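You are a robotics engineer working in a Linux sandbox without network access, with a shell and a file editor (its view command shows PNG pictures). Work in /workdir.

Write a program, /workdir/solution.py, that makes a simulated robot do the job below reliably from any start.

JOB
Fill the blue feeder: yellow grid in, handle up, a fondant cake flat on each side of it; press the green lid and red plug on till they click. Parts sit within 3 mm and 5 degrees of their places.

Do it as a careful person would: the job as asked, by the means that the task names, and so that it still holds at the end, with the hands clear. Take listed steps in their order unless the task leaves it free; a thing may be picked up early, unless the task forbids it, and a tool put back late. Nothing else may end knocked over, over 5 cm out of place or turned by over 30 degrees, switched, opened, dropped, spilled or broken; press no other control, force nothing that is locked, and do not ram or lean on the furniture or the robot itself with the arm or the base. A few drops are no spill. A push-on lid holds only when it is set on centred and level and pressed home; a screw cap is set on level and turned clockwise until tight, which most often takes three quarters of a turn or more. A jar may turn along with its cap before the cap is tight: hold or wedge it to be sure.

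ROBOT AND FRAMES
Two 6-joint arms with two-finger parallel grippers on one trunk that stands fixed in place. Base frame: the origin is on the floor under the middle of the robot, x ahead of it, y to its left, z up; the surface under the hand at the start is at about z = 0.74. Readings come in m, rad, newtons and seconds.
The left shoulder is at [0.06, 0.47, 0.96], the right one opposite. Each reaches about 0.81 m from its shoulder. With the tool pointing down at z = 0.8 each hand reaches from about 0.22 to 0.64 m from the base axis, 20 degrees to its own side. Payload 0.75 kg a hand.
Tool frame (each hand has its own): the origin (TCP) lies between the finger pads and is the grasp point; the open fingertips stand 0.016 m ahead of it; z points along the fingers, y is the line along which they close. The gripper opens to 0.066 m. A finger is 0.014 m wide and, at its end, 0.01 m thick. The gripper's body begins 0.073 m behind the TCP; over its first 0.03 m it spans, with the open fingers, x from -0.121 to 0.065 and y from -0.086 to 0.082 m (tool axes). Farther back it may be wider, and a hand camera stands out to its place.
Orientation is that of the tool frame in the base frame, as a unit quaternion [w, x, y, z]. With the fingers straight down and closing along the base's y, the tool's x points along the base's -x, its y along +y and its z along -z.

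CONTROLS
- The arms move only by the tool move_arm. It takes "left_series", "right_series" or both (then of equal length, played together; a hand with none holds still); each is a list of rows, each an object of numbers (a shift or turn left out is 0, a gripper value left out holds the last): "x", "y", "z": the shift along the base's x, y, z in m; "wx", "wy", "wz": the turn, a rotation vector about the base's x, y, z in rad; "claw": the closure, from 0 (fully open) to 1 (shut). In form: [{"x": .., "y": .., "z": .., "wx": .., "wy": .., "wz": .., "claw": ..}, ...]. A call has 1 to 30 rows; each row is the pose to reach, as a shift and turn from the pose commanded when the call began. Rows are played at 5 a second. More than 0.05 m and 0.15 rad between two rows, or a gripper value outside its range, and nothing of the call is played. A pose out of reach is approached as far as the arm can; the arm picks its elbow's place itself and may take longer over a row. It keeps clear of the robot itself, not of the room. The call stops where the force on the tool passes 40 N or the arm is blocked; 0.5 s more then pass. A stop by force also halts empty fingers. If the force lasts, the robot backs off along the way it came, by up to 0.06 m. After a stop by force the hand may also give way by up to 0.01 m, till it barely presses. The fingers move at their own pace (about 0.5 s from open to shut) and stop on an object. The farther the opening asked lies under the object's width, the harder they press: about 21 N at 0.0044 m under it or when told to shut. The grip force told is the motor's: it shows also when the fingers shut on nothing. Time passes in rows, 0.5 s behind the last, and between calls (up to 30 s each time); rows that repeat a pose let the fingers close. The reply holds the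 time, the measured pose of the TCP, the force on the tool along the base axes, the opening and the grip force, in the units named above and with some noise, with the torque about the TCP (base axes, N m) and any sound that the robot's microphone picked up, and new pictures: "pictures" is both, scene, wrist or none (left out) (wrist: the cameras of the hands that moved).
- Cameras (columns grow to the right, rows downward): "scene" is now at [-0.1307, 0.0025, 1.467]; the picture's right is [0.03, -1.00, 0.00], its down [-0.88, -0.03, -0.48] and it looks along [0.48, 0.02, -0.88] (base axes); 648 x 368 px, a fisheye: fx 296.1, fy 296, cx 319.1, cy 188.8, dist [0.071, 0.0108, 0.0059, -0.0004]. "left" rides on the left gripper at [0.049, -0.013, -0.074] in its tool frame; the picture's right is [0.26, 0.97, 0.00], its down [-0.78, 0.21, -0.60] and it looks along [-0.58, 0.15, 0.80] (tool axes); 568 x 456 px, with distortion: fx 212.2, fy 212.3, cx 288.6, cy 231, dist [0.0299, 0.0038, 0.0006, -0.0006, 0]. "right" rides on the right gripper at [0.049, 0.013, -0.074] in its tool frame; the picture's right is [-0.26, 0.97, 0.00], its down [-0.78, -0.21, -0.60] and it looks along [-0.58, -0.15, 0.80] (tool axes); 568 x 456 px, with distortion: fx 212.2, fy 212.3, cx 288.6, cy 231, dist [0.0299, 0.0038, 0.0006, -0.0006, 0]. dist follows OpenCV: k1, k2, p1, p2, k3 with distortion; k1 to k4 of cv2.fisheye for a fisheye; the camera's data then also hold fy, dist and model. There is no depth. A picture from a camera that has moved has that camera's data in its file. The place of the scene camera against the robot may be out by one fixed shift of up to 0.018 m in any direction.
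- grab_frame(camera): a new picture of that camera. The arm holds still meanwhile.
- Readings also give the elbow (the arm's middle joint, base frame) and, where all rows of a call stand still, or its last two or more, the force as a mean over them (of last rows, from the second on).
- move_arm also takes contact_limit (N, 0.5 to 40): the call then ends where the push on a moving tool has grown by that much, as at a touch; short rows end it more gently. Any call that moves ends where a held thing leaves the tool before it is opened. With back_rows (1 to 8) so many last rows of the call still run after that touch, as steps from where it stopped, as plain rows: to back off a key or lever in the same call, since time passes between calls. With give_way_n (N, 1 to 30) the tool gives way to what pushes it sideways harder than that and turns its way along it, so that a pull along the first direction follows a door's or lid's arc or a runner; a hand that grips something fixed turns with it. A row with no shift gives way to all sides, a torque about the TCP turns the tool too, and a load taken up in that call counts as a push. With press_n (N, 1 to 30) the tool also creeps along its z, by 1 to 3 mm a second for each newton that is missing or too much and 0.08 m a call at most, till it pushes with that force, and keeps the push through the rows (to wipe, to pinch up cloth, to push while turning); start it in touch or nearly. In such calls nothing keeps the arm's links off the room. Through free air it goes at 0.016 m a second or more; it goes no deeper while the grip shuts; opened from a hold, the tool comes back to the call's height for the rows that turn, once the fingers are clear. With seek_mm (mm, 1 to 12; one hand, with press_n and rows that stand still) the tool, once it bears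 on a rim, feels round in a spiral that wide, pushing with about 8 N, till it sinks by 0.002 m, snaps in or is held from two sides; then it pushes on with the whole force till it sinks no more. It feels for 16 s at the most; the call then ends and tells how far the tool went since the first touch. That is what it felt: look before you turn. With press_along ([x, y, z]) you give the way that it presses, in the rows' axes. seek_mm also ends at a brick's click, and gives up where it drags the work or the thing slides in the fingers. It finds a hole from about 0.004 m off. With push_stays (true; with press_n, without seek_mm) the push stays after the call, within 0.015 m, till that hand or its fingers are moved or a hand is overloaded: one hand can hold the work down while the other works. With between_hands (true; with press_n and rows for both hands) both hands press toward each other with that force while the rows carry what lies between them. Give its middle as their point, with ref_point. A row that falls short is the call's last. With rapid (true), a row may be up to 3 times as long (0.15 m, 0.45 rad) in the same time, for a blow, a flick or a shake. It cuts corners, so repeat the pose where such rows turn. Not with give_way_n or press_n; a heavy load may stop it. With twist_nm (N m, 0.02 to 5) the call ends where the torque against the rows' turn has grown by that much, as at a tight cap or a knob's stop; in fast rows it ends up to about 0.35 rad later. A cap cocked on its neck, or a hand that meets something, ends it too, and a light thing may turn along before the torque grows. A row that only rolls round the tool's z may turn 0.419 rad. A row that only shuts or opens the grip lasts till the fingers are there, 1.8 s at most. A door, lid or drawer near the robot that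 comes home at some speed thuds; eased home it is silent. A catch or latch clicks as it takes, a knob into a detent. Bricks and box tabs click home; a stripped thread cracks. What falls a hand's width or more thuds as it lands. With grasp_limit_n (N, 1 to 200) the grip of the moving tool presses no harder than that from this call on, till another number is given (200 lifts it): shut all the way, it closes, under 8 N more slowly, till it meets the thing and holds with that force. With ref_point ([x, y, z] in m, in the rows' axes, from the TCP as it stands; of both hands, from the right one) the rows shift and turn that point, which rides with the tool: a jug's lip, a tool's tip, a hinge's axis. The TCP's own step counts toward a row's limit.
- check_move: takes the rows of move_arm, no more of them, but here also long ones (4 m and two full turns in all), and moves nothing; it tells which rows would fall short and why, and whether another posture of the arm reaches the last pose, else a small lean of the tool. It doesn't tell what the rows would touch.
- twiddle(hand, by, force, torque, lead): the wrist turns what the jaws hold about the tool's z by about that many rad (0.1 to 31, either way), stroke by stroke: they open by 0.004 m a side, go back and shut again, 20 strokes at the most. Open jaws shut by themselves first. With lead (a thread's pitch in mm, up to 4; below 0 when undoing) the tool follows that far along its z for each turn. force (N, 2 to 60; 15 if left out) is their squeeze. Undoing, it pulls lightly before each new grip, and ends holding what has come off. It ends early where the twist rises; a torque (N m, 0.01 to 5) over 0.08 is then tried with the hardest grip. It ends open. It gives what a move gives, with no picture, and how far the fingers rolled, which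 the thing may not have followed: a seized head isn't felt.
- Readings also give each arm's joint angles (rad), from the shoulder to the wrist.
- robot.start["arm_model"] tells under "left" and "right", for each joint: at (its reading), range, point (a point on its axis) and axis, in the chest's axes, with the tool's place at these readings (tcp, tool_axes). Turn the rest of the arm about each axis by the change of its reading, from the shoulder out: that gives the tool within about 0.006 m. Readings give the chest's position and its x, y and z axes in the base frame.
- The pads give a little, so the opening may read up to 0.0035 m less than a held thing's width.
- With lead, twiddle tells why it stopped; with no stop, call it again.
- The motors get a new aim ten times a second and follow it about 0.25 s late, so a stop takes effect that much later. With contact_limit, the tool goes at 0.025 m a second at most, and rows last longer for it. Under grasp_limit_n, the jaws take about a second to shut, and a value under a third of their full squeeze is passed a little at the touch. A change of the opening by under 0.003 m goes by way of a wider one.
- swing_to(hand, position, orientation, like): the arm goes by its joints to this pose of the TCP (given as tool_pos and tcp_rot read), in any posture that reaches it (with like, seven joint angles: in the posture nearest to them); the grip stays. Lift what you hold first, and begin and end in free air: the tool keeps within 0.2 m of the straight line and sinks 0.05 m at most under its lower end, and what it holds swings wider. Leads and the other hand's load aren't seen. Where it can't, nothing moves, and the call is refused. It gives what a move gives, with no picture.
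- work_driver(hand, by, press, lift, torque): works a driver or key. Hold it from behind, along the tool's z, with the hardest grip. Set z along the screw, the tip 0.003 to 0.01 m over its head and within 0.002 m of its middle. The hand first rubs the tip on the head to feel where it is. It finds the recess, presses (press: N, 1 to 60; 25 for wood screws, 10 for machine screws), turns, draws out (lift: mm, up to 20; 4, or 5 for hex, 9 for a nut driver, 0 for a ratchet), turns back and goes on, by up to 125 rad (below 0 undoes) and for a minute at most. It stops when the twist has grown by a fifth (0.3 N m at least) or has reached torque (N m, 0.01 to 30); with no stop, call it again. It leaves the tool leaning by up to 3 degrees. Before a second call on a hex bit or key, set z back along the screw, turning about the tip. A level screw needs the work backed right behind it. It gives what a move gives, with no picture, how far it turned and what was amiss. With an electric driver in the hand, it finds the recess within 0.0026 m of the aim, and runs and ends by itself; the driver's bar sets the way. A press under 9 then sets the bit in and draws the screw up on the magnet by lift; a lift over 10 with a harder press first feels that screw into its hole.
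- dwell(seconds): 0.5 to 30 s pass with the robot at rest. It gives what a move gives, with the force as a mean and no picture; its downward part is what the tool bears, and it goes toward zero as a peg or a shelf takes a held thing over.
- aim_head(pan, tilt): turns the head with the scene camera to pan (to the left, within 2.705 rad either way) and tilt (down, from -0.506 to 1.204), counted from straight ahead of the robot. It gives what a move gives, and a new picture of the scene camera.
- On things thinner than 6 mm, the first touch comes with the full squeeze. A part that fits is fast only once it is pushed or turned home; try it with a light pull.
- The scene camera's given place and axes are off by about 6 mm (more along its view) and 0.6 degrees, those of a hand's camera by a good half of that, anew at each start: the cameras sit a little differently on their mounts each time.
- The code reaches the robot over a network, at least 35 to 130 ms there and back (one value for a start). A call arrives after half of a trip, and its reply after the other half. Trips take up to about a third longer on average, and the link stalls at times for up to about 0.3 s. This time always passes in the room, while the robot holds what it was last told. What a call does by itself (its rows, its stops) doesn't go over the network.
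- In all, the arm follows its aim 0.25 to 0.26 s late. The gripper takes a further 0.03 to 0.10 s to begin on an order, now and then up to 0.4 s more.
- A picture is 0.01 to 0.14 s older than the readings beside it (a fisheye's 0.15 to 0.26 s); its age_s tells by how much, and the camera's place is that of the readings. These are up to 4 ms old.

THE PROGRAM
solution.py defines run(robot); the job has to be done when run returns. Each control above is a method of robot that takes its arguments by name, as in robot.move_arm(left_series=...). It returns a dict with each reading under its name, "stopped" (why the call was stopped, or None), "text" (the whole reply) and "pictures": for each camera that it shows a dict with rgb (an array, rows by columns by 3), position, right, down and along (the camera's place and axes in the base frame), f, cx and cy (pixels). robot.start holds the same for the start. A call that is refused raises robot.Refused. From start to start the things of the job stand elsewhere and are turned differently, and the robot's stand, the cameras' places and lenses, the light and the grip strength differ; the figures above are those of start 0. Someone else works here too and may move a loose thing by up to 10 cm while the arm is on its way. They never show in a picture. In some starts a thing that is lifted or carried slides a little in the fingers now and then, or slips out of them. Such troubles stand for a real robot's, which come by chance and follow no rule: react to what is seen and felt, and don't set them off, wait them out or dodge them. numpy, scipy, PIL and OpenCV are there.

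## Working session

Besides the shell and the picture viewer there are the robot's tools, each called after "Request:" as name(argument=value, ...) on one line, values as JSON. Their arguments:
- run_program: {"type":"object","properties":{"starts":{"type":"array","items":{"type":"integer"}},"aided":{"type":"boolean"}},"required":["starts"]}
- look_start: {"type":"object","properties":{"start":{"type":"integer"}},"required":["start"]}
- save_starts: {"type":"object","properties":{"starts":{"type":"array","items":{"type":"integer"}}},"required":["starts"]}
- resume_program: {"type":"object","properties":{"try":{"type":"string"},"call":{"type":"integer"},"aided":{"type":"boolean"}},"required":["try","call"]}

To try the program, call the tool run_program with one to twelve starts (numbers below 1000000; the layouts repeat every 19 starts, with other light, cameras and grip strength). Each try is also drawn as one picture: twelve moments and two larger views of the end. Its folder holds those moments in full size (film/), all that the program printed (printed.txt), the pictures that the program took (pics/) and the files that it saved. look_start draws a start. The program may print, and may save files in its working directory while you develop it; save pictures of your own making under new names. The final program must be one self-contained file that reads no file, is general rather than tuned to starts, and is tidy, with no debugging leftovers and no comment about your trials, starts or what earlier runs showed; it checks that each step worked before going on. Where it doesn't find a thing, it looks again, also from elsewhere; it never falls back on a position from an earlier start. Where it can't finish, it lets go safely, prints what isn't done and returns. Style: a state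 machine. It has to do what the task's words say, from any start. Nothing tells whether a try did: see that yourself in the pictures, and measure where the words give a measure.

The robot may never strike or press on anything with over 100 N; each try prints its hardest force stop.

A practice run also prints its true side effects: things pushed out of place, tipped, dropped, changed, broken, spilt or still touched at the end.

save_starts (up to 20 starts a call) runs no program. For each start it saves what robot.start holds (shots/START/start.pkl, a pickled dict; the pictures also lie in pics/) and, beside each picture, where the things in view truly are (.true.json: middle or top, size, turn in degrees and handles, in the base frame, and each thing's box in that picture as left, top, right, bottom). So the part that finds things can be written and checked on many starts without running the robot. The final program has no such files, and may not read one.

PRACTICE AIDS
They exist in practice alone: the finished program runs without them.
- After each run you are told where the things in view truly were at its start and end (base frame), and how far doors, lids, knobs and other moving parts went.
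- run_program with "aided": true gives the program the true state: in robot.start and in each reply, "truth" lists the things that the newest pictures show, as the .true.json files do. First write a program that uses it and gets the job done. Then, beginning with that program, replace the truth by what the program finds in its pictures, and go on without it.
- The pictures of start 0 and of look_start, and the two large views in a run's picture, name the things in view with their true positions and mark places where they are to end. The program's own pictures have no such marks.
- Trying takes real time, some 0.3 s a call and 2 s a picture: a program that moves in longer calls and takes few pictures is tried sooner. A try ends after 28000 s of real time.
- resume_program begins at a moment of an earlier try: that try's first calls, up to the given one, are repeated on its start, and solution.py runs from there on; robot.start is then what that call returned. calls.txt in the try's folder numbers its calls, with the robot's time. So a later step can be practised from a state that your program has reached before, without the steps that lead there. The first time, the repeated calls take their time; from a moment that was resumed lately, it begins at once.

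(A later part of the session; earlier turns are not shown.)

```bash
cd /workdir && for s in 41 43; do sed -n '/DROP plug/,$p' runs/021_start$s/trace.txt | cut -c1-520; done; sed -n '/DROP plug/,$p' runs/021_start44/trace.txt | cut -c1-420
```

```text
232    DROP plug travel 9 25
234 TROUBLE dropped for the test
234 == recover plug
235 == locate plug
237    see l:lid 0.96/283/1  s:lid 0.83/157/2  r:lid 0.93/103/3
238    see plug[406.9 -257.2 -6.0 0.9 0.8 -2.9]1.02  plug[407.3 -257.6 24.2 -179.1 -0.0 1.1]1.55  plug[407.1 -258.2 24.2 -179.3 -0.0 1.3]1.55  plug[407.6 -264.5 -4.1 -29.4 -0.7 9.1]0.87  plug[399.6 -258.4 -1.2 0.5 31.5 6.4]1.15  plug[400.2 -247.0 10.1 72.2 43.1 1.2]0.63  plug[419.9 -255.0 8.1 44.1 -81.2 -2.5]0.50  plug[395.1 -251.5 9.3 41.1 74.9 2.1]0.67
238    searched ['left', 'right', 'scene'] missing [] EST [ 407. -258.  753.] tilt 179 TRUE [(398, -262, 751, 180)]
238 == choose plug
238 == inspect plug
243    see r:plug 0.94/108/1  s:plug 0.93/66/0
245    see r:lid 0.94/291/4  s:lid 0.81/155/1
245 == choose plug
245 == give_up plug
239    DROP plug late 12 14
241 TROUBLE dropped for the test
241 == recover plug
241 == locate plug
243    see l:lid 0.98/321/1  s:lid 0.96/147/1  r:lid 0.81/184/1
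244    see plug[623.9 -111.8 23.7 -179.7 -2.4 1.8]1.50  plug[624.4 -113.4 23.0 -179.7 -0.3 1.0]1.48  plug[631.2 -111.8 -1.5 1.6 -30.8 0.2]1.04  plug[610.7 -111.9 10.2 1.6 92.4 -1.6]1.00  plug[612.6 -107.1 8.9 47.7 76.9 2.5]1.02  plug[615.0 -102.1 9.6 76.6 50.2 5.2]1.31  plug[631.6 -102.2 8.9 79.1 -46.6 -1.4]0.93  plug[616.6 -102.0 8.7 77.1 48.7 4.1]1.33
244    searched ['left', 'right', 'scene'] missing [] EST [ 624. -112.  752.] tilt 179 TRUE [(615, -121, 751, 180)]
244 == choose plug
244 == inspect plug
248    see r:plug 0.94/110/2  s:plug 0.93/69/0
252    see l:lid 0.87/304/1  s:lid 0.96/169/1
252 == choose plug
252 == give_up plug
197    DROP plug over 1 3
199 TROUBLE dropped for the test
199 == recover plug
200 == locate plug
202    see l:lid 0.95/313/1  s:lid 0.72/132/1  r:lid 0.80/179/1
203    see 
203    searched ['left', 'right', 'scene'] missing ['plug'] EST [395. 106. 837.] tilt 2 TRUE [(383, -16, 755, 90)]
207    see plug[378.1 1.1 15.8 81.9 -44.0 2.4]0.45  plug[365.9 -10.8 4.7 -0.1 32.2 0.0]0.48  plug[383.3 -17.6 16.3 -47.1 -79.1 -1.3]0.48  plug[360.0 -10.8 15.0 0.5 87.4 -0.6]0.44  plug[371.5 -11.0 0.0 -0.0 0.0 0.0]0.46  plug[361.4 -4.6 15.2 45.0 76.7 -0.6]0.36  plug[384.8 -11.8 16.7 0.6 -89.3 0.6]0.42  plug[374.5 -10.9 25.5 179.1 -0.0 2.5]0.44
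207    searched ['scene'] missing [] EST [372. -11. 754.] tilt 32 TRUE [(383, -16, 755, 90)]
207 == choose plug
207 plan plug right 7.3 tilt 30
207 == approach plug
211    see r:plug 0.71/54/12
211 == reach plug
213    see r:plug 0.73/44/1
218    steer 1.1/20 0.9/16 0.4/12 0.2/8 0.3/3 0.9/1 [-1.2 -0.6 0.8 -0.5 0.6 0.0]
219    see r:plug 0.64/39/2
219    grip error [-1.7 -0.2 -0.3 -0.8 1.0 0.3]
219 == grasp plug
220    width 0.0309
222    see r:plug 0.58/38/2
222    in hand [-1.5 0.2 -0.6 -0.1 -3.0 0.0]
222 == carry plug
224    see l:lid 0.96/317/0  s:lid 0.74/167/4  r:lid 0.86/65/1
226    see r:plug 0.48/34/-1  l:plug 0.60/49/5  l:lid 0.96/310/1  s:plug 0.00/0/-1  s:lid 0.58/115/0  r:lid 0.84/160/11
226    offset [-0.7 3.5 34.8 -0.5 -0.5 0.0] in hand [-0.9 -0.0 -2.2 -0.3 -2.6 0.1] TRUE -2.7 2.4 z855 yaw-75 feeder [392, 102, 800]
226 == align plug
237    steer 3.8/7 0.7/8 1.0/5 2.1/3 1.5/1 1.1/1 1.1/1 2.5/1 1.8/2 3.1/-2 0.9/-0 [0.1 0.6 -0.3 0.8 -0.4 0.1]
238    see r:plug 0.43/28/-1  l:plug 0.70/62/4  l:lid 0.97/288/2  s:plug 0.00/0/-1  s:lid 0.61/104/0  r:lid 0.81/120/3
238    offset [-0.6 0.5 14.9 -0.1 -0.6 0.0] in hand [-0.6 -0.0 -2.6 -0.3 -1.1 0.1] TRUE -2.7 -1.7 z835 yaw-78 feeder [392, 102, 800]
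238 == lower plug
248    steer 1.1/13 0.9/11 1.9/9 1.1/6 4.0/5 2.1/5 2.2/5 4.1/4 3.3/5 1.5/5 1.4/5 [0.3 0.8 4.7 -0.9 -0.5 0.2]
249    see r:plug 0.50/28/-1  l:plug 0.67/34/1  l:lid 0.95/250/1  s:plug 0.00/0/-1  s:lid 0.82/111/3  r:lid 0.90/116/1
249    offset [-2.1 -0.5 6.1 0.6 -1.0 0.0] in hand [-0.6 -0.0 -2.7 -0.2 -0.7 0.1] TRUE -3.4 -2.9 z826 yaw-69 feeder [392, 101, 800]
249 TROUBLE the plug has caught on the lid
249 == recover plug
251    see r:plug 0.56/40/1
251 == carry plug
252    see l:lid 0.94/306/13  s:lid 0.60/117/1  r:lid 0.81/155/4
254    see r:plug 0.56/37/1  l:plug 0.60/48/5  l:lid 0.92/302/3  s:plug 0.00/0/-1  s:lid 0.58/110/1  r:lid 0.82/163/12
254    offset [0.0 -0.6 44.2 -0.4 0.8 -0.0] in hand [-0.7 0.4 -2.6 -1.2 -3.8 0.9] TRUE -1.5 -2.4 z864 yaw-66 feeder [392, 100, 800]
254 == align plug
262    steer 1.4/29 4.0/20 0.6/21 1.6/18 1.3/13 2.7/11 1.4/11 2.2/7 0.8/-0 [-0.1 -0.5 -0.1 1.0 -0.0 -0.2]
263    see r:plug 0.52/28/-1  l:plug 0.67/64/4  l:lid 0.95/279/2  s:plug 0.00/0/-1  s:lid 0.82/114/2  r:lid 0.75/117/3
263    offset [0.5 0.5 14.7 -0.6 -0.1 -0.0] in hand [-0.4 0.4 -2.9 -1.3 -2.6 1.3] TRUE -1.7 -1.4 z835 yaw-66 feeder [392, 100, 800]
263 == lower plug
274    steer 1.2/13 1.3/12 1.6/7 3.3/5 1.5/7 3.3/5 1.8/5 2.7/5 3.1/5 2.5/5 2.0/5 2.3/5 [0.1 1.5 4.7 0.3 -0.4 0.0]
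275    see r:plug 0.51/26/0  l:plug 0.61/37/0  l:lid 0.95/251/0  s:plug 0.00/0/-1  s:lid 0.82/97/2  r:lid 0.87/119/1
275    offset [-1.4 -0.5 5.9 0.4 0.7 -0.0] in hand [-0.5 0.4 -2.9 -1.3 -2.9 1.3] TRUE -3.4 -2.9 z826 yaw-61 feeder [392, 100, 800]
275 TROUBLE the plug has caught on the lid
275 == recover plug
277    see r:plug 0.53/35/0
277 == carry plug
278    see l:lid 0.93/304/33  s:lid 0.78/120/1  r:lid 0.81/155/1
280    see r:plug 0.53/33/0  l:plug 0.48/44/-1  l:lid 0.97/315/0  s:plug 0.00/0/-1  s:lid 0.69/111/0  r:lid 0.77/155/2
280    offset [-0.8 -1.0 40.7 -0.1 0.8 -0.0] in hand [-1.0 0.4 -2.3 -1.3 -4.7 1.3] TRUE -2.4 -2.6 z861 yaw-59 feeder [391, 97, 800]
280 == align plug
290    steer 1.9/26 4.0/17 0.6/20 0.9/15 1.1/10 0.9/7 0.6/3 1.4/-2 2.7/-0 1.3/-0 0.9/-1 [-0.4 0.3 -0.8 0.3 -0.2 -0.2]
291    see r:plug 0.52/28/-1  l:plug 0.59/53/2  l:lid 0.97/279/0  s:plug 0.00/0/-1  s:lid 0.78/95/2  r:lid 0.77/118/4
291    offset [0.4 -0.4 14.3 -0.3 -0.1 -0.0] in hand [-0.7 0.4 -2.9 -1.4 -4.1 1.5] TRUE -2.4 -2.7 z834 yaw-58 feeder [391, 97, 800]
291 == lower plug
301    steer 1.1/13 1.6/10 2.0/6 1.7/5 4.2/4 3.5/5 3.2/5 0.6/5 1.4/4 1.4/4 2.2/4 [0.5 1.3 3.8 0.5 -0.7 -0.0]
302    see r:plug 0.51/27/-1  l:plug 0.53/35/1  l:lid 0.94/245/0  s:plug 0.00/0/-1  s:lid 0.79/93/1  r:lid 0.93/120/0
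302    offset [-1.5 -0.5 5.0 0.9 0.5 -0.0] in hand [-0.6 0.5 -2.9 -1.2 -3.9 1.3] TRUE -3.7 -1.9 z826 yaw-49 feeder [391, 97, 800]
302 == press plug
303    press 10 [1.0, 2.2, 25.8] [0.3937, 0.0961, 0.8278]
305    press 16 [-0.2, -1.1, 24.0] [0.3936, 0.0961, 0.8274]
307    press 24 [0.3, -0.1, 36.5] [0.3935, 0.0959, 0.8273]
308 TROUBLE the plug didn't click
308 == recover plug
310    see r:plug 0.49/27/-1  r!:plug 0.47/27/-1  r:plug 0.49/27/-1
310 TROUBLE the plug isn't where it was
310 == recover plug
311    see r:plug 0.50/24/-1  r!:plug 0.45/26/-1  r:plug 0.50/24/-1
311 TROUBLE the plug isn't where it was
311 == recover plug
312    see r:plug 0.55/29/3
312 == set_down plug
324    steer 3.5/19 1.4/18 1.9/17 0.5/12 0.2/7 0.5/7 0.6/7 0.8/7 0.9/7 1.0/7 [1.4 0.3 7.2 0.4 -0.0 -0.8]
326 == choose plug
326 plan plug right 6.9 tilt 30
326 == approach plug
328    see r:plug 0.44/30/-1  r!:plug 0.55/37/-1  r:plug 0.44/30/-1
328 TROUBLE the plug isn't where it was
328 == recover plug
329 == locate plug
331    see l:lid 0.97/322/1  s:lid 0.93/183/1  r:lid 0.97/211/3
332    see plug[390.9 2.1 5.6 46.6 27.9 0.8]1.04  plug[396.0 -16.1 1.2 -37.6 3.6 -0.8]0.80  plug[409.0 -5.2 10.5 9.5 -72.7 6.4]0.88  plug[396.0 -19.7 14.5 -111.3 5.3 -5.3]0.75  plug[396.5 -8.5 -0.2 -0.0 -0.0 0.2]0.57  plug[386.5 -0.4 16.2 56.0 96.1 -1.0]0.68  plug[393.2 -8.8 29.0 -177.1 0.4 -16.5]0.69  plug[396.0 -6.4 25.7 176.1 -0.0 7.9]0.64
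332    searched ['left', 'right', 'scene'] missing [] EST [396.  -6. 752.] tilt 54 TRUE [(393, -8, 754, 55)]
332 == choose plug
332 plan plug right 5.3 tilt 30
332 == approach plug
335    see r:plug 0.93/93/2
335 == reach plug
337    see r:plug 0.92/99/1
341    steer 1.6/11 1.0/8 0.3/5 0.2/0 [0.0 -0.3 0.3 -0.1 -0.1 0.1]
342    see r:plug 0.92/81/1
342    grip error [0.0 -0.1 -0.5 -0.0 -0.0 -0.0]
342 == grasp plug
343    width 0.0285
345    see r:plug 0.82/82/4
345    in hand [1.1 0.2 -1.6 -1.1 2.0 0.3]
345 == carry plug
347    see l:lid 0.97/314/0  s:lid 0.90/182/1  r:lid 0.83/71/2
350    see r:plug 0.80/74/1  l:plug 0.88/76/6  l:lid 0.96/308/1  s:plug 0.00/0/-1  s:lid 0.77/99/2  r:lid 0.76/139/7
350    offset [-1.5 0.5 40.8 -1.6 -1.4 0.0] in hand [1.3 0.3 -2.1 -1.4 2.2 0.4] TRUE -1.2 0.7 z858 yaw20 feeder [390, 99, 800]
350 == align plug
361    steer 4.5/11 2.1/12 1.4/12 0.3/10 0.3/7 1.0/3 1.3/-1 1.9/-1 1.7/-2 1.4/-2 0.8/-1 [-0.5 -0.3 -1.3 0.4 0.2 0.1]
362    see r:plug 0.82/61/1  l:plug 0.91/78/1  l:lid 0.97/282/1  s:plug 0.00/0/-1  s:lid 0.81/103/1  r:lid 0.71/123/1
362    offset [0.2 -0.1 13.7 -0.3 0.4 0.0] in hand [1.3 0.3 -2.1 -1.5 2.2 0.5] TRUE 1.0 0.2 z831 yaw20 feeder [390, 99, 800]
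362 == lower plug
365    steer 0.5/12 1.5/10 0.6/4 0.7/1 [0.1 -0.4 1.3 0.6 0.2 -0.1]
366    see r:plug 0.79/57/0  l:plug 0.84/64/2  l:lid 0.96/250/0  s:plug 0.00/0/-1  s:lid 0.86/90/1  r:lid 0.81/124/1
366    offset [0.5 -0.0 2.8 -0.5 0.8 0.0] in hand [1.5 0.3 -2.2 -1.7 2.1 0.6] TRUE 1.0 0.2 z820 yaw20 feeder [390, 99, 800]
366 == press plug
367    TEXT heard: snap
367    press 10 [-3.1, -4.6, 17.6] [0.3916, 0.0953, 0.8282]
368 == release plug
370 == check plug
371    see l:lid 0.97/239/0  l:plug 0.87/52/1  s:lid 0.84/118/1  s:plug 0.76/25/-1  r:lid 0.95/125/0  r:plug 0.85/52/1
371 FINAL offset plug [-0.3 0.0 -1.0 -0.0 0.2 0.0] TRUE 0.0 0.0 z817 yaw20 feeder [390, 98, 800]
371 == choose plug
371 == finish plug
```

```bash
cd /workdir; wc -l dev/p*.py; cat dev/build.py; cat dev/hooks.py
```

```text
   98 dev/p1_geom.py
  107 dev/p2_shapes.py
   32 dev/p2b_parts.py
  238 dev/p3_view.py
   51 dev/p4_search.py
  115 dev/p5_arm.py
  298 dev/p6_belief.py
  208 dev/p7_plan.py
  192 dev/p8_rig.py
  464 dev/p9_job.py
 1803 total
import sys,re
parts=('p1_geom','p2_shapes','p2b_parts','p3_view','p4_search','p5_arm','p6_belief','p7_plan','p8_rig','p9_job')
src='\n'.join(open(f'/workdir/dev/{f}.py').read() for f in parts)
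if 'final' in sys.argv: src=''.join(l for l in src.splitlines(True) if not l.rstrip().endswith('#dev'))
else: src+=open('/workdir/dev/hooks.py').read()+'CONFIG = '+(sys.argv[1] if len(sys.argv)>1 else '{}')+'\n'
compile(src,'solution','exec')
open('/workdir/solution.py','w').write(src); print(len(src.splitlines()),'lines')

# ------------------------------------------------------------------ development hooks
import pickle, traceback, os, json
LOG, LINES, NOTES, JOB, DROPS = [], [], [], [], {}
TN = {'fondant feeder': FEEDER, 'bee grid': GRID, 'feeder lid': LID, 'vent plug': PLUG, 'fondant cake': 'cake'}
def show(d): return '[' + ' '.join('%.1f' % v for v in np.r_[d[:3] / MM, d[3:] / DEG]) + ']'
def trace(*a):
    LINES.append(f'{len(LOG) - 1:3d} ' + ' '.join(map(str, a)))
def frozen(job):
    j = {k: v for k, v in vars(job).items() if k not in ('rig', 'refusal', 'belief', 'planner', 'todo', 'step', 'plan', 'resume', 'state_name')}
    return pickle.dumps(dict(job=j, todo=[s.part for s in job.todo], step=job.step and job.step.part, plan=job.plan and tuple(job.plan),
        rig={k: getattr(job.rig, k) for k in ('whites', 'calibrated', 'stirred', 'clicks')},
        belief={k: v for k, v in vars(job.belief).items() if k not in ('arms', 'last')},
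        arms={s: (a.play, a.ways) for s, a in job.rig.arms.items()}))
def thaw(job, data):
    d, by = pickle.loads(data), {s.part: s for s in STEPS}
    vars(job).update(d['job']); vars(job.rig).update(d['rig']); vars(job.belief).update(d['belief'])
    job.todo, job.step, job.plan = [by[p] for p in d['todo']], by.get(d['step']), d['plan'] and Plan(*d['plan'])
    for s, a in job.rig.arms.items(): a.play, a.ways = d['arms'][s]
def checkpoint(job, state):
    JOB[:] = [job]; job.state_name = state.__name__
    LOG[-1][3].setdefault('states', []).append((state.__name__, frozen(job)))
def note(camera, name, s, surprise):
    NOTES.append(name if camera == '?' else f'{camera[0]}{camera[-1]*(camera[-1]==chr(33))}:{name[:4]} ' + (f'{s.support:.2f}/{s.edges}/{surprise:.0f}' if s else '-'))
def overlay(rig, cameras, names):
    trace('   see', '  '.join(NOTES)); NOTES.clear()
    b = rig.belief
    LOG[-1][3].update(bodies={c: [(n, p) for n, (_, p) in zip(*b.bodies(c))] for c in cameras},
                      places={n: b.place(n) for n in [*b.known(), *SIDES]}, names=names,
                      belief=pickle.dumps((b.values, b.parents, b.mounts, b.cov)), lost=set(b.lost))
def true_pose(job):
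    T = LOG[-1][2].get('truth')
    if not T or not job.step: return ''
    p = job.belief.place(job.step.part); c = apply(p, UP * SHAPES[job.step.part].height / 2)
    return 'EST %s tilt %.0f TRUE %s' % (np.round(c * 1e3), np.arccos(min(1, p[2, 2])) / DEG, sorted({(*(round(v * 1e3) for v in t['centre']), t.get('tilt')) for t in T if TN.get(t['name'], '-') in job.step.part}))
def true_offset(job):
    T = LOG[-1][2].get('truth')
    if not T: return ''
    hosts = [t for t in T if TN.get(t['name']) == job.step.host]
    parts = [t for t in T if TN.get(t['name'], '-') in job.step.part]
    if not hosts or not parts: return ''
    h, mine = hosts[0], job.belief.place(job.step.host)
    yaw = yaw_of(mine) + wrapped(h['yaw'] * DEG - yaw_of(mine), np.pi) if job.step.host == FEEDER else yaw_of(mine)
    offs = [turn(-UP * yaw) @ (np.array(p['centre']) - h['centre']) - job.plan.seat[:3, 3] * [1, 1, 0] for p in parts]
    k = int(np.argmin([np.hypot(*o[:2]) for o in offs]))
    return 'TRUE %.1f %.1f z%.0f yaw%.0f feeder %s' % (*offs[k][:2] / MM, parts[k]['centre'][2] * 1e3, wrapped(parts[k]['yaw'] * DEG - yaw, np.pi) / DEG, [round(c * 1e3) for c in h['centre']])
class Recorder:
    def __init__(s, robot):
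        s._r, s.start, s.Refused = robot, robot.start, robot.Refused
        s.rng = np.random.default_rng(int(abs(robot.start['left_contact_force'][0] * 977 + robot.start['right_joint angles'][0] * 1e4)) + CONFIG.get('seed', 0))
    def drop(s, kw):
        """test aid: opens the fingers part of the way through a move"""
        job = JOB[0] if JOB else None
        if not (job and job.holding and CONFIG.get('drops')): return None
        part, key = job.step.part, job.side + '_series'
        if part not in DROPS: DROPS[part] = list(CONFIG['drops'].get(part.split()[-1], []))
        rows = kw.get(key)
        if not DROPS[part] or not rows or 'wx' not in rows[-1]: return None
        when = DROPS[part][0]
        if when == 'any': when = DROPS[part][0] = s.rng.choice(['late', 'late', 'travel', 'over', 'near'])
        if job.state_name != ('carry' if when in ('late', 'travel') else 'align' if when == 'over' else 'lower' + '_cake' * (part in CAKES)): return None
        DROPS[part].pop(0)
        cut = int(len(rows) * s.rng.uniform(*{'late': (0.7, 1.0), 'travel': (0.1, 0.7)}.get(when, (0, 0)))) + 1
        claw = float(1 - (job.step.grip_width + 0.008) / OPEN)
        rows = [dict(r) for r in rows[:cut]]; rows[-1]['claw'] = claw
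        rows += [dict(rows[-1])] * 2
        trace('   DROP', part, when, cut, len(kw[key]))
        s._r.move_arm(**{key: rows[-30:]}); LOG.append(('move_arm', {key: rows}, LOG[-1][2], {}))
        return {key: [{'claw': 1.0}, {'claw': 1.0}]}
    def __getattr__(s, name):
        def call(**kw):
            if LOG[-1][2]['t'] > CONFIG.get('cap', 1500): raise RuntimeError('dev time cap')
            dropped = name == 'move_arm' and s.drop(kw)
            rep = getattr(s._r, name)(**(dropped or kw))
            if dropped: rep = dict(rep, stopped='dropped for the test'); s.resync = True
            LOG.append((name, kw, rep, {}))
            extra = [l for l in rep['text'].split('\n') if not l.startswith(('left', 'right', 'chest', 'head', 't:', 'stops so far'))]
            if extra: trace('   TEXT', ' | '.join(extra)[:300])
            return rep
        return call
def run(robot):
    rec = Recorder(robot)
    try:
        if 'resume' in CONFIG:
            folder, call = CONFIG['resume'][:2]
            old = pickle.load(open(f'/workdir/runs/{folder}/log.pkl', 'rb'))
            LOG.extend([old[0]] + [(n, k, {**r, 'pictures': {}}, {}) for n, k, r, _ in old[1:call]] + [('resume', {}, robot.start, {})])
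            rec.start = old[0][2]
            job = Job(rec)
            for a in job.rig.arms.values(): a.read(robot.start)
            job.resume, data = [st for st in old[call][3]['states'] if st[0] == CONFIG['resume'][2]][0]
            thaw(job, data); del old
            exec(CONFIG.get('patch', ''))
        else:
            LOG.append(('start', {}, robot.start, {}))
            job = Job(rec)
        job.run()
    except Exception:
        trace(traceback.format_exc()); print(traceback.format_exc()[-600:])
    finally:
        open('trace.txt', 'w').write('\n'.join(LINES) + '\n')
        pickle.dump(LOG, open('log.pkl', 'wb'))
        print('t', LOG[-1][2]['t'], '; '.join(l.split('FINAL offset')[1] for l in LINES if 'FINAL' in l))
```

```bash
cd /workdir; cat dev/p9_job.py
```

```text
# ------------------------------------------------------------------ the job

HEAD_AIMS = ((0.05, 0.95), (0.5, 0.85), (-0.4, 0.85))
RIM = 54 * MM
PRESSES = {LID: (16, 24, 32), PLUG: (10, 16, 24)}
LOOSE_TOLERANCE = (1.5, 1.5, 2.0)
CAKE_TOLERANCE = (2.0, 1.4, 3.5)
TRIES_PER_STEP, TRIES_PER_GRIP, MOST_MENDS, MOST_STATES = 10, 4, 4, 400


class Job:
    """The state machine. Each state is a method that returns the next state, or None at the end."""

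    def __init__(self, robot):
        self.rig, self.refusal = Rig(robot), robot.Refused
        self.belief, self.planner = self.rig.belief, self.rig.planner
        self.todo, self.seats, self.flaws, self.fallen = list(STEPS), {}, [], set()
        self.step = self.plan = self.origin = None
        self.holding = self.released = self.inspected = False
        self.eyes = []
        self.setbacks = self.setbacks_in_grip = self.clicks_before = self.mends = 0

    def run(self):
        state = self.survey
        state = getattr(self, getattr(self, 'resume', 'survey'))  #dev
        for count in itertools.count():
            trace('==', state.__name__, self.step.part if self.step else '')  #dev
            checkpoint(self, state)  #dev
            try:
                state = self.give_up() if count == MOST_STATES else state()
            except (Trouble, self.refusal) as trouble:
                print(f'{state.__name__}: {trouble}')
                trace('TROUBLE', trouble)  #dev
                self.setbacks += 1
                self.setbacks_in_grip += 1
                state = self.recover if self.setbacks < TRIES_PER_STEP else self.give_up
            if state is None:
                break
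        undone = self.flaws + [f'the {step.part} is not in its place' for step in self.todo]
        print('Not done: ' + '; '.join(undone) if undone else 'The feeder is filled and shut.')

    # -- where things are and should be

    @property
    def side(self):
        return self.plan.side

    @property
    def clicked(self):
        return self.step.part in PRESSES and self.rig.clicks > self.clicks_before

    def free_seats(self, step):
        return [seat for seat in step.seats
                if not any(np.allclose(seat[:3, 3], taken[:3, 3]) for taken in self.seats.values())]

    def grip_pose(self, height=0.0):
        return raised(self.belief.place(self.step.part) @ self.plan.grip, height)

    def seat_pose(self, height=0.0):
        return raised(self.belief.place(self.step.host) @ self.plan.seat, height)

    def hand_for(self, place):
        """The pose of the hand at which the held part has that pose."""
        return place @ inverse(self.belief.values[self.step.part])

    def offset(self, height=0.0):
        """The shift and turn of the part from that far above its seat, in its host's axes."""
        in_host = inverse(self.belief.place(self.step.host)) @ self.belief.place(self.step.part)
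        offset = difference(in_host, raised(self.plan.seat, height))
        offset[5] *= not self.step.round
        return offset

    def fingertips_over_rim(self):
        hand = inverse(self.belief.place(FEEDER)) @ self.belief.place(self.side)
        return apply(hand, FINGERTIPS)[:, 2].min() - RIM

    def grip_holds(self):
        opening, width = self.rig.arms[self.side].opening, self.step.grip_width
        return max(1.0 * MM, width - 4.5 * MM) < opening < width + 3 * MM

    # -- looking

    def watch(self, cameras, *names):
        """Looks at parts that have to be in sight for the step to go on."""
        if self.holding and not self.grip_holds():
            raise Trouble(f'the {self.step.part} has left the fingers')
        unseen = self.rig.look(cameras, *names)
        for name in unseen:
            if self.belief.parents[name] not in SIDES:
                self.belief.lose(name)
        if unseen:
            raise Trouble(f'the {unseen[0]} isn\'t where it was')

    def watch_seat(self):
        self.watch(self.eyes, self.step.part, self.step.host)
        trace('   offset', show(self.offset()), 'in hand', show(difference(self.belief.values[self.step.part], inverse(self.plan.grip))), true_offset(self))  #dev

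    def lookouts(self):
        """Takes pictures from ever more places, and yields the views."""
        rig = self.rig
        yield rig.snap([*SIDES, 'scene'])
        free = [side for side in SIDES if not self.belief.held_by(side)]
        for side in sorted(SIDES, key=free.__contains__, reverse=True):
            rig.park(side)
        for aim in (*HEAD_AIMS, HEAD_AIMS[0]):
            yield rig.aim_head(*aim)
        for side in free:
            sign = 1 if side == 'left' else -1
            for x, y in ((0.3, 0.4), (0.5, 0.4), (0.48, 0.15), (0.3, 0.15)):
                heading = np.arctan2(y - 0.47, x) * sign
                rig.travel(side, rig.joints_for(side, pose((x, y * sign, 0.9), hand_rotation(heading, 0))))
                yield rig.snap([side])
            rig.park(side)

    def search(self, views, name):
        if name in self.fallen:
            seat = [self.seat_pose()] if self.step.host in self.belief.known() else []
            return self.belief.search_fallen(views, name, [self.belief.place(name), *seat])
        return any(self.belief.search(camera, view, name) for camera, view in views.items())

    def find(self, *names):
        """Searches for those of the parts whose places aren't known."""
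        missing, lookouts = [name for name in names if name not in self.belief.known()], self.lookouts()
        while missing:
            views = next(lookouts, None)
            if views is None:
                raise Trouble(f'the {missing[0]} is nowhere to be seen')
            missing = [name for name in missing if not self.search(views, name)]
            overlay(self.rig, list(views), names)  #dev
            trace('   searched', list(views), 'missing', missing, true_pose(self))  #dev

    def post(self, side, target, keep_clear):
        """Sets an empty hand where its camera sees the target. Returns whether there is such a place."""
        viewpoint = self.planner.viewpoint(side, target, keep_clear)
        path = None if viewpoint is None else self.planner.route(side, viewpoint)
        if path is None:
            self.rig.park(side)
            return False
        self.rig.set_opening(side, OPEN)
        if np.abs(viewpoint - self.rig.arms[side].joints).max() > 0.03:
            self.rig.follow(side, path)
        return True

    def post_observer(self):
        """Has the free hand look on while the part goes into its seat."""
        rig, side, step = self.rig, self.side, self.step
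        postures = [rig.joints_for(side, self.hand_for(self.seat_pose(up))) for up in (step.drop, step.entry + 0.03)]
        holder = np.vstack([self.planner.balls(side, joints) for joints in (*postures, rig.arms[side].joints)])
        posted = self.post(other(side), self.seat_pose(step.entry), holder)
        self.eyes = [other(side), 'scene', side] if posted else ['scene', side]

    # -- moving the held part

    def over_seat(self, height):
        """The pose to steer the held part to, that far above its seat. A round part keeps its turn."""
        goal = self.seat_pose(height)
        spin = difference(self.belief.place(self.step.part), goal)[5] * self.step.round
        return goal @ flat_pose(0, 0, 0, spin)

    def bring_over_seat(self, height, tolerance):
        """Steers the held part that far above its seat, and looks. Returns how far off it is, in tolerances."""
        self.rig.bring(self.side, self.step.part, self.over_seat(height), tolerance)
        self.watch_seat()
        return misfit(self.belief.place(self.step.part), self.over_seat(height), tolerance)

    def leave_in_seat(self, offset):
        """Takes the part to lie flat in its seat, shifted and turned about that far."""
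        step, rest = self.step, nudged(self.plan.seat, offset * [1, 1, 0, 0, 0, 1])
        spread = variances((2.5, 2.5, 0.3), (0.3, 0.3, 2)) if step.part in CAKES else variances(1.5, (1, 1, 2))
        self.belief.put(step.part, self.belief.place(step.host) @ rest, step.host, spread)
        self.belief.loosen(self.belief.root(step.host), variances((3, 3, 0), (0, 0, 2)))
        self.released = True

    def mark_fallen(self):
        part = self.step.part
        self.belief.put(part, self.belief.place(part), None, variances(20, 20))
        self.belief.lose(part)
        self.fallen.add(part)

    def touched(self):
        """Allows for the part and its host having shifted each other."""
        self.belief.loosen(self.belief.root(self.step.host), variances((1.5, 1.5, 0), (0, 0, 1)))
        self.belief.loosen(self.step.part, variances(0.5, 1))

    # -- states

    def survey(self):
        """Takes the hands out of the head camera's sight and finds the parts."""
        for side in SIDES:
            self.rig.park(side)
        if self.rig.calibrated != set(SIDES):
            self.rig.snap(SIDES)
            self.rig.calibrate()
        views = self.rig.aim_head(*HEAD_AIMS[0])
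        for name in SHAPES:
            self.search(views, name)
        trace('known', self.belief.known())  #dev
        return self.choose

    def choose(self):
        """Picks the next step, and the hand, grip and seat for it. The cakes go in either order."""
        if not self.todo:
            return self.finish
        steps = [step for step in self.todo if step.seats is self.todo[0].seats]
        self.find(steps[0].host, *(step.part for step in steps))
        ways = [[(self.planner.plan(step, seat), step) for step, seat in zip(steps, seats)]
                for seats in itertools.permutations(self.free_seats(steps[0]))]
        way = min(ways, key=lambda way: sum(min(plan.cost, 1e3) for plan, _ in way))
        plan, self.step = min(way, key=lambda entry: (entry[1].part not in self.fallen, entry[0].cost))
        if plan.side is None:
            print(f'choose: no hand can take the {self.step.part} to its place')
            return self.give_up if self.inspected else self.inspect
        self.plan = plan
        trace('plan', self.step.part, self.side, round(self.plan.cost, 1), 'tilt', round(-np.arcsin(self.plan.grip[2, 0]) / DEG))  #dev
        return self.approach

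    def inspect(self):
        """Looks from nearby at a part that seems out of reach, and at its host."""
        self.inspected = True
        for name in (self.step.part, self.step.host):
            place = self.belief.place(name)
            side = SIDES[int(place[1, 3] < 0)]
            self.rig.park(other(side))
            if self.post(side, place, self.planner.balls(other(side), self.rig.arms[other(side)].joints)):
                self.watch([side, 'scene'], name)
        return self.choose

    def approach(self):
        """Goes above the part, and makes sure that it is still there and that the plan still holds."""
        rig, side, planned = self.rig, self.side, self.grip_pose()
        rig.set_opening(side, self.step.grip_width + 0.02)
        rig.travel(side, rig.joints_for(side, self.grip_pose(0.06)))
        self.watch([side], self.step.part)
        moved = sideways(difference(self.grip_pose(), planned)) > 0.03
        return self.choose if moved or self.planner.cost(self.step, self.plan) > self.plan.cost + 5 else self.reach

    def reach(self):
        """Brings the open fingers down on either side of the part."""
        rig, side, part = self.rig, self.side, self.step.part
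        hover = SHAPES[part].height - self.step.grip_height + 16 * MM
        for _ in range(4):
            rig.glide(side, self.grip_pose(hover))
            self.watch([side], part)
            if sideways(difference(self.belief.place(side), self.grip_pose())) < 6 * MM:
                rig.bring(side, side, self.grip_pose(), LOOSE_TOLERANCE)
                self.watch([side], part)
                miss = difference(self.belief.place(side), self.grip_pose())
                trace('   grip error', show(miss))  #dev
                if sideways(miss) < 3 * MM and -3.5 * MM < miss[2] < 2.5 * MM:
                    return self.grasp
                if miss[2] > 8 * MM:
                    self.belief.lose(part)
                    raise Trouble(f'the fingers have landed on something beside the {part}')
                rig.rise(side, hover)
        raise Trouble(f'the fingers won\'t come to the {part}')

    def grasp(self):
        """Shuts the fingers, which centre the part between them, and lifts it."""
        rig, side, part = self.rig, self.side, self.step.part
        self.origin, planned = self.belief.place(part), inverse(self.plan.grip)
        rig.set_opening(side, 0)
        trace('   width', rig.arms[side].opening)  #dev
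        if not self.grip_holds():
            raise Trouble(f'the fingers missed the {part}')
        shift = difference(inverse(self.belief.place(side)) @ self.origin, planned) * [1, 0, 1, 0, 1, 0]
        spread = variances((1.5, 0.5, 1.5), (1, 2, 2.5 if part == LID else 0.7))
        self.belief.put(part, self.belief.place(side) @ nudged(planned, shift), side, spread)
        self.holding, self.setbacks_in_grip, self.clicks_before = True, 0, rig.clicks
        rig.rise(side, 0.03)
        self.watch([side], part)
        trace('   in hand', show(difference(self.belief.values[part], planned)))  #dev
        return self.carry

    def carry(self):
        """Takes the part above its seat, with the other hand looking on."""
        rig, side, step = self.rig, self.side, self.step
        self.find(step.host)
        grip = inverse(self.belief.values[step.part])
        cost, seat = self.planner.best_turn(step, side, grip, self.plan.seat, self.planner.obstacles())
        if np.isfinite(cost):
            self.plan = self.plan._replace(seat=seat)
        elif self.setbacks_in_grip:
            return self.set_down
        self.post_observer()
        self.watch(self.eyes, step.host)
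        before = rig.arms[other(side)].joints
        rig.travel(side, rig.joints_for(side, self.hand_for(self.seat_pose(step.entry + 0.03))))
        if other(side) not in self.eyes or np.abs(rig.arms[other(side)].joints - before).max() > 0.1:
            self.post_observer()
        self.belief.loosen(step.part, variances(0.3, (0.3, 1.5, 0.3)))
        self.watch_seat()
        if sideways(self.offset()) > 0.025:
            raise Trouble(f'the {step.part} hasn\'t come above its place')
        return self.align

    def align(self):
        """Brings the part right above the rim that it has to pass."""
        step, cake = self.step, self.step.part in CAKES
        for attempt in range(6):
            off = self.bring_over_seat(step.entry + 7 * MM, LOOSE_TOLERANCE if cake else step.tolerance)
            if off < 1.4 + 0.2 * attempt and leaning(self.offset()) < 2 * DEG:
                return self.lower_cake if cake else self.lower
        raise Trouble(f'the {step.part} won\'t line up with its place')

    def lower(self):
        """Lowers the part past the rim and, unless it has caught there, all the way."""
        rig, step = self.rig, self.step
        rig.steer(self.side, step.part, self.over_seat(max(step.entry - 10 * MM, 1.5 * MM)), step.tolerance)
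        self.make_sure_below(step.entry - 2.5 * MM)
        if step.part in PRESSES:
            return self.press
        rig.glide(self.side, self.hand_for(self.seat_pose(-3 * MM)))
        self.make_sure_below(5 * MM)
        return self.release

    def make_sure_below(self, height):
        self.touched()
        self.watch_seat()
        offset = self.offset()
        if offset[2] > height or sideways(offset) > 3 * MM or leaning(offset) > 3.5 * DEG:
            raise Trouble(f'the {self.step.part} has caught on the {self.step.host}')

    def lower_cake(self):
        """The fingers don't fit in beside a cake, so it is lowered till their tips are just above the rim."""
        for attempt in range(8):
            off = self.bring_over_seat(self.offset()[2] - self.fingertips_over_rim() + 4 * MM, self.step.tolerance)
            trace('   tips', round(self.fingertips_over_rim() / MM, 1), 'off', round(off, 2))  #dev
            if off < 1.15 + 0.1 * attempt and 1.3 * MM < self.fingertips_over_rim() < 7 * MM:
                return self.release
        raise Trouble(f'the {self.step.part} won\'t come down on its place')

    def press(self):
        """Presses ever harder till the part clicks."""
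        for force in PRESSES[self.step.part]:
            if not self.clicked:
                self.rig.bear_down(self.side, force)
                self.rig.ease_off(self.side)
                self.touched()
        if not self.clicked:
            raise Trouble(f'the {self.step.part} didn\'t click')
        return self.release

    def release(self):
        """Opens the fingers and takes the hand up."""
        self.holding = False
        self.leave_in_seat(self.offset() * (self.step.part in CAKES))
        self.rig.set_opening(self.side, self.step.grip_width + 0.016)
        self.rig.rise(self.side, 0.07 - self.step.drop)
        return self.check

    def check(self):
        """Measures how the part has come to rest."""
        rig, step = self.rig, self.step
        unseen = step.part in rig.look(self.eyes, step.host, step.part)
        if unseen:
            rig.park(self.side)
            unseen = step.part in rig.look([other(self.side), 'scene'], step.host, step.part)
        offset = self.offset()
        trace('FINAL offset', step.part, show(offset), true_offset(self))  #dev
        self.released = False
        if not self.clicked and (unseen or abs(offset[2]) > 2.5 * MM or leaning(offset) > 4 * DEG):
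            self.mark_fallen()
            raise Trouble(f'the {step.part} doesn\'t lie flat in the feeder')
        if step.part in CAKES:
            if misfit(self.belief.place(step.part), self.seat_pose(), CAKE_TOLERANCE) > 1 + 0.15 * self.mends:
                if self.mends < MOST_MENDS:
                    return self.mend
                self.flaws.append(f'the {step.part} lies off its place')
        self.seats[step.part] = self.plan.seat
        self.todo.remove(step)
        self.setbacks, self.mends, self.inspected = 0, 0, False
        return self.choose

    def mend(self):
        """Slides a cake to its place with the fingertips, which hold its top better than the grid does its underside."""
        rig, side, part = self.rig, self.side, self.step.part
        self.mends, self.released = self.mends + 1, True
        rotation = self.plan.grip[:3, :3]
        tips = FINGERTIPS @ rotation.T
        touch = pose(UP * SHAPES[part].height - tips[tips[:, 2].argmin()], rotation)
        rig.set_opening(side, 16 * MM)
        above = raised(self.belief.place(part) @ touch, 0.025)
        if sideways(difference(self.belief.place(side), above)) > 0.03:
            rig.travel(side, rig.joints_for(side, raised(above, 0.03)))
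        rig.glide(side, above)
        self.watch(self.eyes, FEEDER)
        rig.bring(side, side, raised(self.belief.place(part) @ touch, 2 * MM), LOOSE_TOLERANCE)
        rig.bear_down(side, 6)
        in_hand = inverse(self.belief.place(side)) @ self.belief.place(part)
        rig.steer(side, side, raised(self.seat_pose() @ inverse(in_hand), 0.01), (0.6, 0.5, 1.5))
        rig.ease_off(side, 0.06)
        self.leave_in_seat(np.zeros(6))
        rig.rise(side, 0.03)
        return self.check

    def recover(self):
        """Gets the hand clear after a setback, and goes on from whatever it still holds."""
        if self.plan is None or self.step not in self.todo:
            return self.choose
        rig, side, part = self.rig, self.side, self.step.part
        if self.holding and self.clicked:
            return self.release
        if self.holding and not self.grip_holds():
            self.holding = False
            self.mark_fallen()
        if not self.holding and rig.arms[side].opening < self.step.grip_width + 2 * MM and part not in self.fallen:
            rig.set_opening(side, self.step.grip_width + 0.012)
        underside = self.belief.place(part if self.holding else side)[2, 3]
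        if underside < TABLE + 0.11:
            rig.rise(side, TABLE + 0.12 - underside)
        if not self.holding:
            return self.check if self.released else self.locate if part in self.fallen else self.choose
        self.belief.cov += self.belief.leeway(part)
        self.watch([side], part)
        return self.carry if self.setbacks_in_grip < TRIES_PER_GRIP else self.set_down

    def locate(self):
        """Finds a part that has fallen. A grid or a cake that has dropped into its place stays there."""
        step = self.step
        self.rig.set_opening(self.side, OPEN)
        if step.host in self.belief.known():
            self.rig.look(self.eyes, step.host)
        self.find(step.host, step.part)
        for seat in [] if step.part in PRESSES else self.free_seats(step):
            offset = difference(inverse(self.belief.place(FEEDER)) @ self.belief.place(step.part), seat)
            upright = self.belief.place(step.part)[2, 2] > np.cos(8 * DEG)
            if upright and abs(offset[2]) < 8 * MM and np.linalg.norm(offset[:2]) < 0.02:
                seat = self.planner.best_turn(step, self.side, self.plan.grip, seat, self.planner.obstacles())[1]
                self.plan = self.plan._replace(seat=seat)
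                spin = yaw_of(self.belief.place(step.part)) - yaw_of(self.seat_pose())
                self.leave_in_seat(np.r_[offset[:5], wrapped(spin, np.pi)])
                return self.check
        return self.choose

    def set_down(self):
        """Puts the held part back where it came from."""
        rig, side, part = self.rig, self.side, self.step.part
        rig.travel(side, rig.joints_for(side, self.hand_for(raised(self.origin, 0.04))))
        rig.bring(side, part, raised(self.origin, -2 * MM), LOOSE_TOLERANCE)
        rig.set_opening(side, self.step.grip_width + 0.02)
        self.holding = False
        self.belief.put(part, self.origin, None, variances((4, 4, 0.1), (0.1, 0.1, 4)))
        rig.rise(side, 0.06)
        return self.choose

    def give_up(self):
        """Lets go safely."""
        try:
            if self.holding and self.clicked:
                self.release()
            elif self.holding and self.grip_holds():
                self.set_down()
            self.finish()
        except (Trouble, self.refusal) as trouble:
            print(f'give_up: {trouble}')

    def finish(self):
        for side in sorted(SIDES, key=lambda side: self.plan is not None and side != self.side):
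            self.rig.park(side)


def run(robot):
    Job(robot).run()
```

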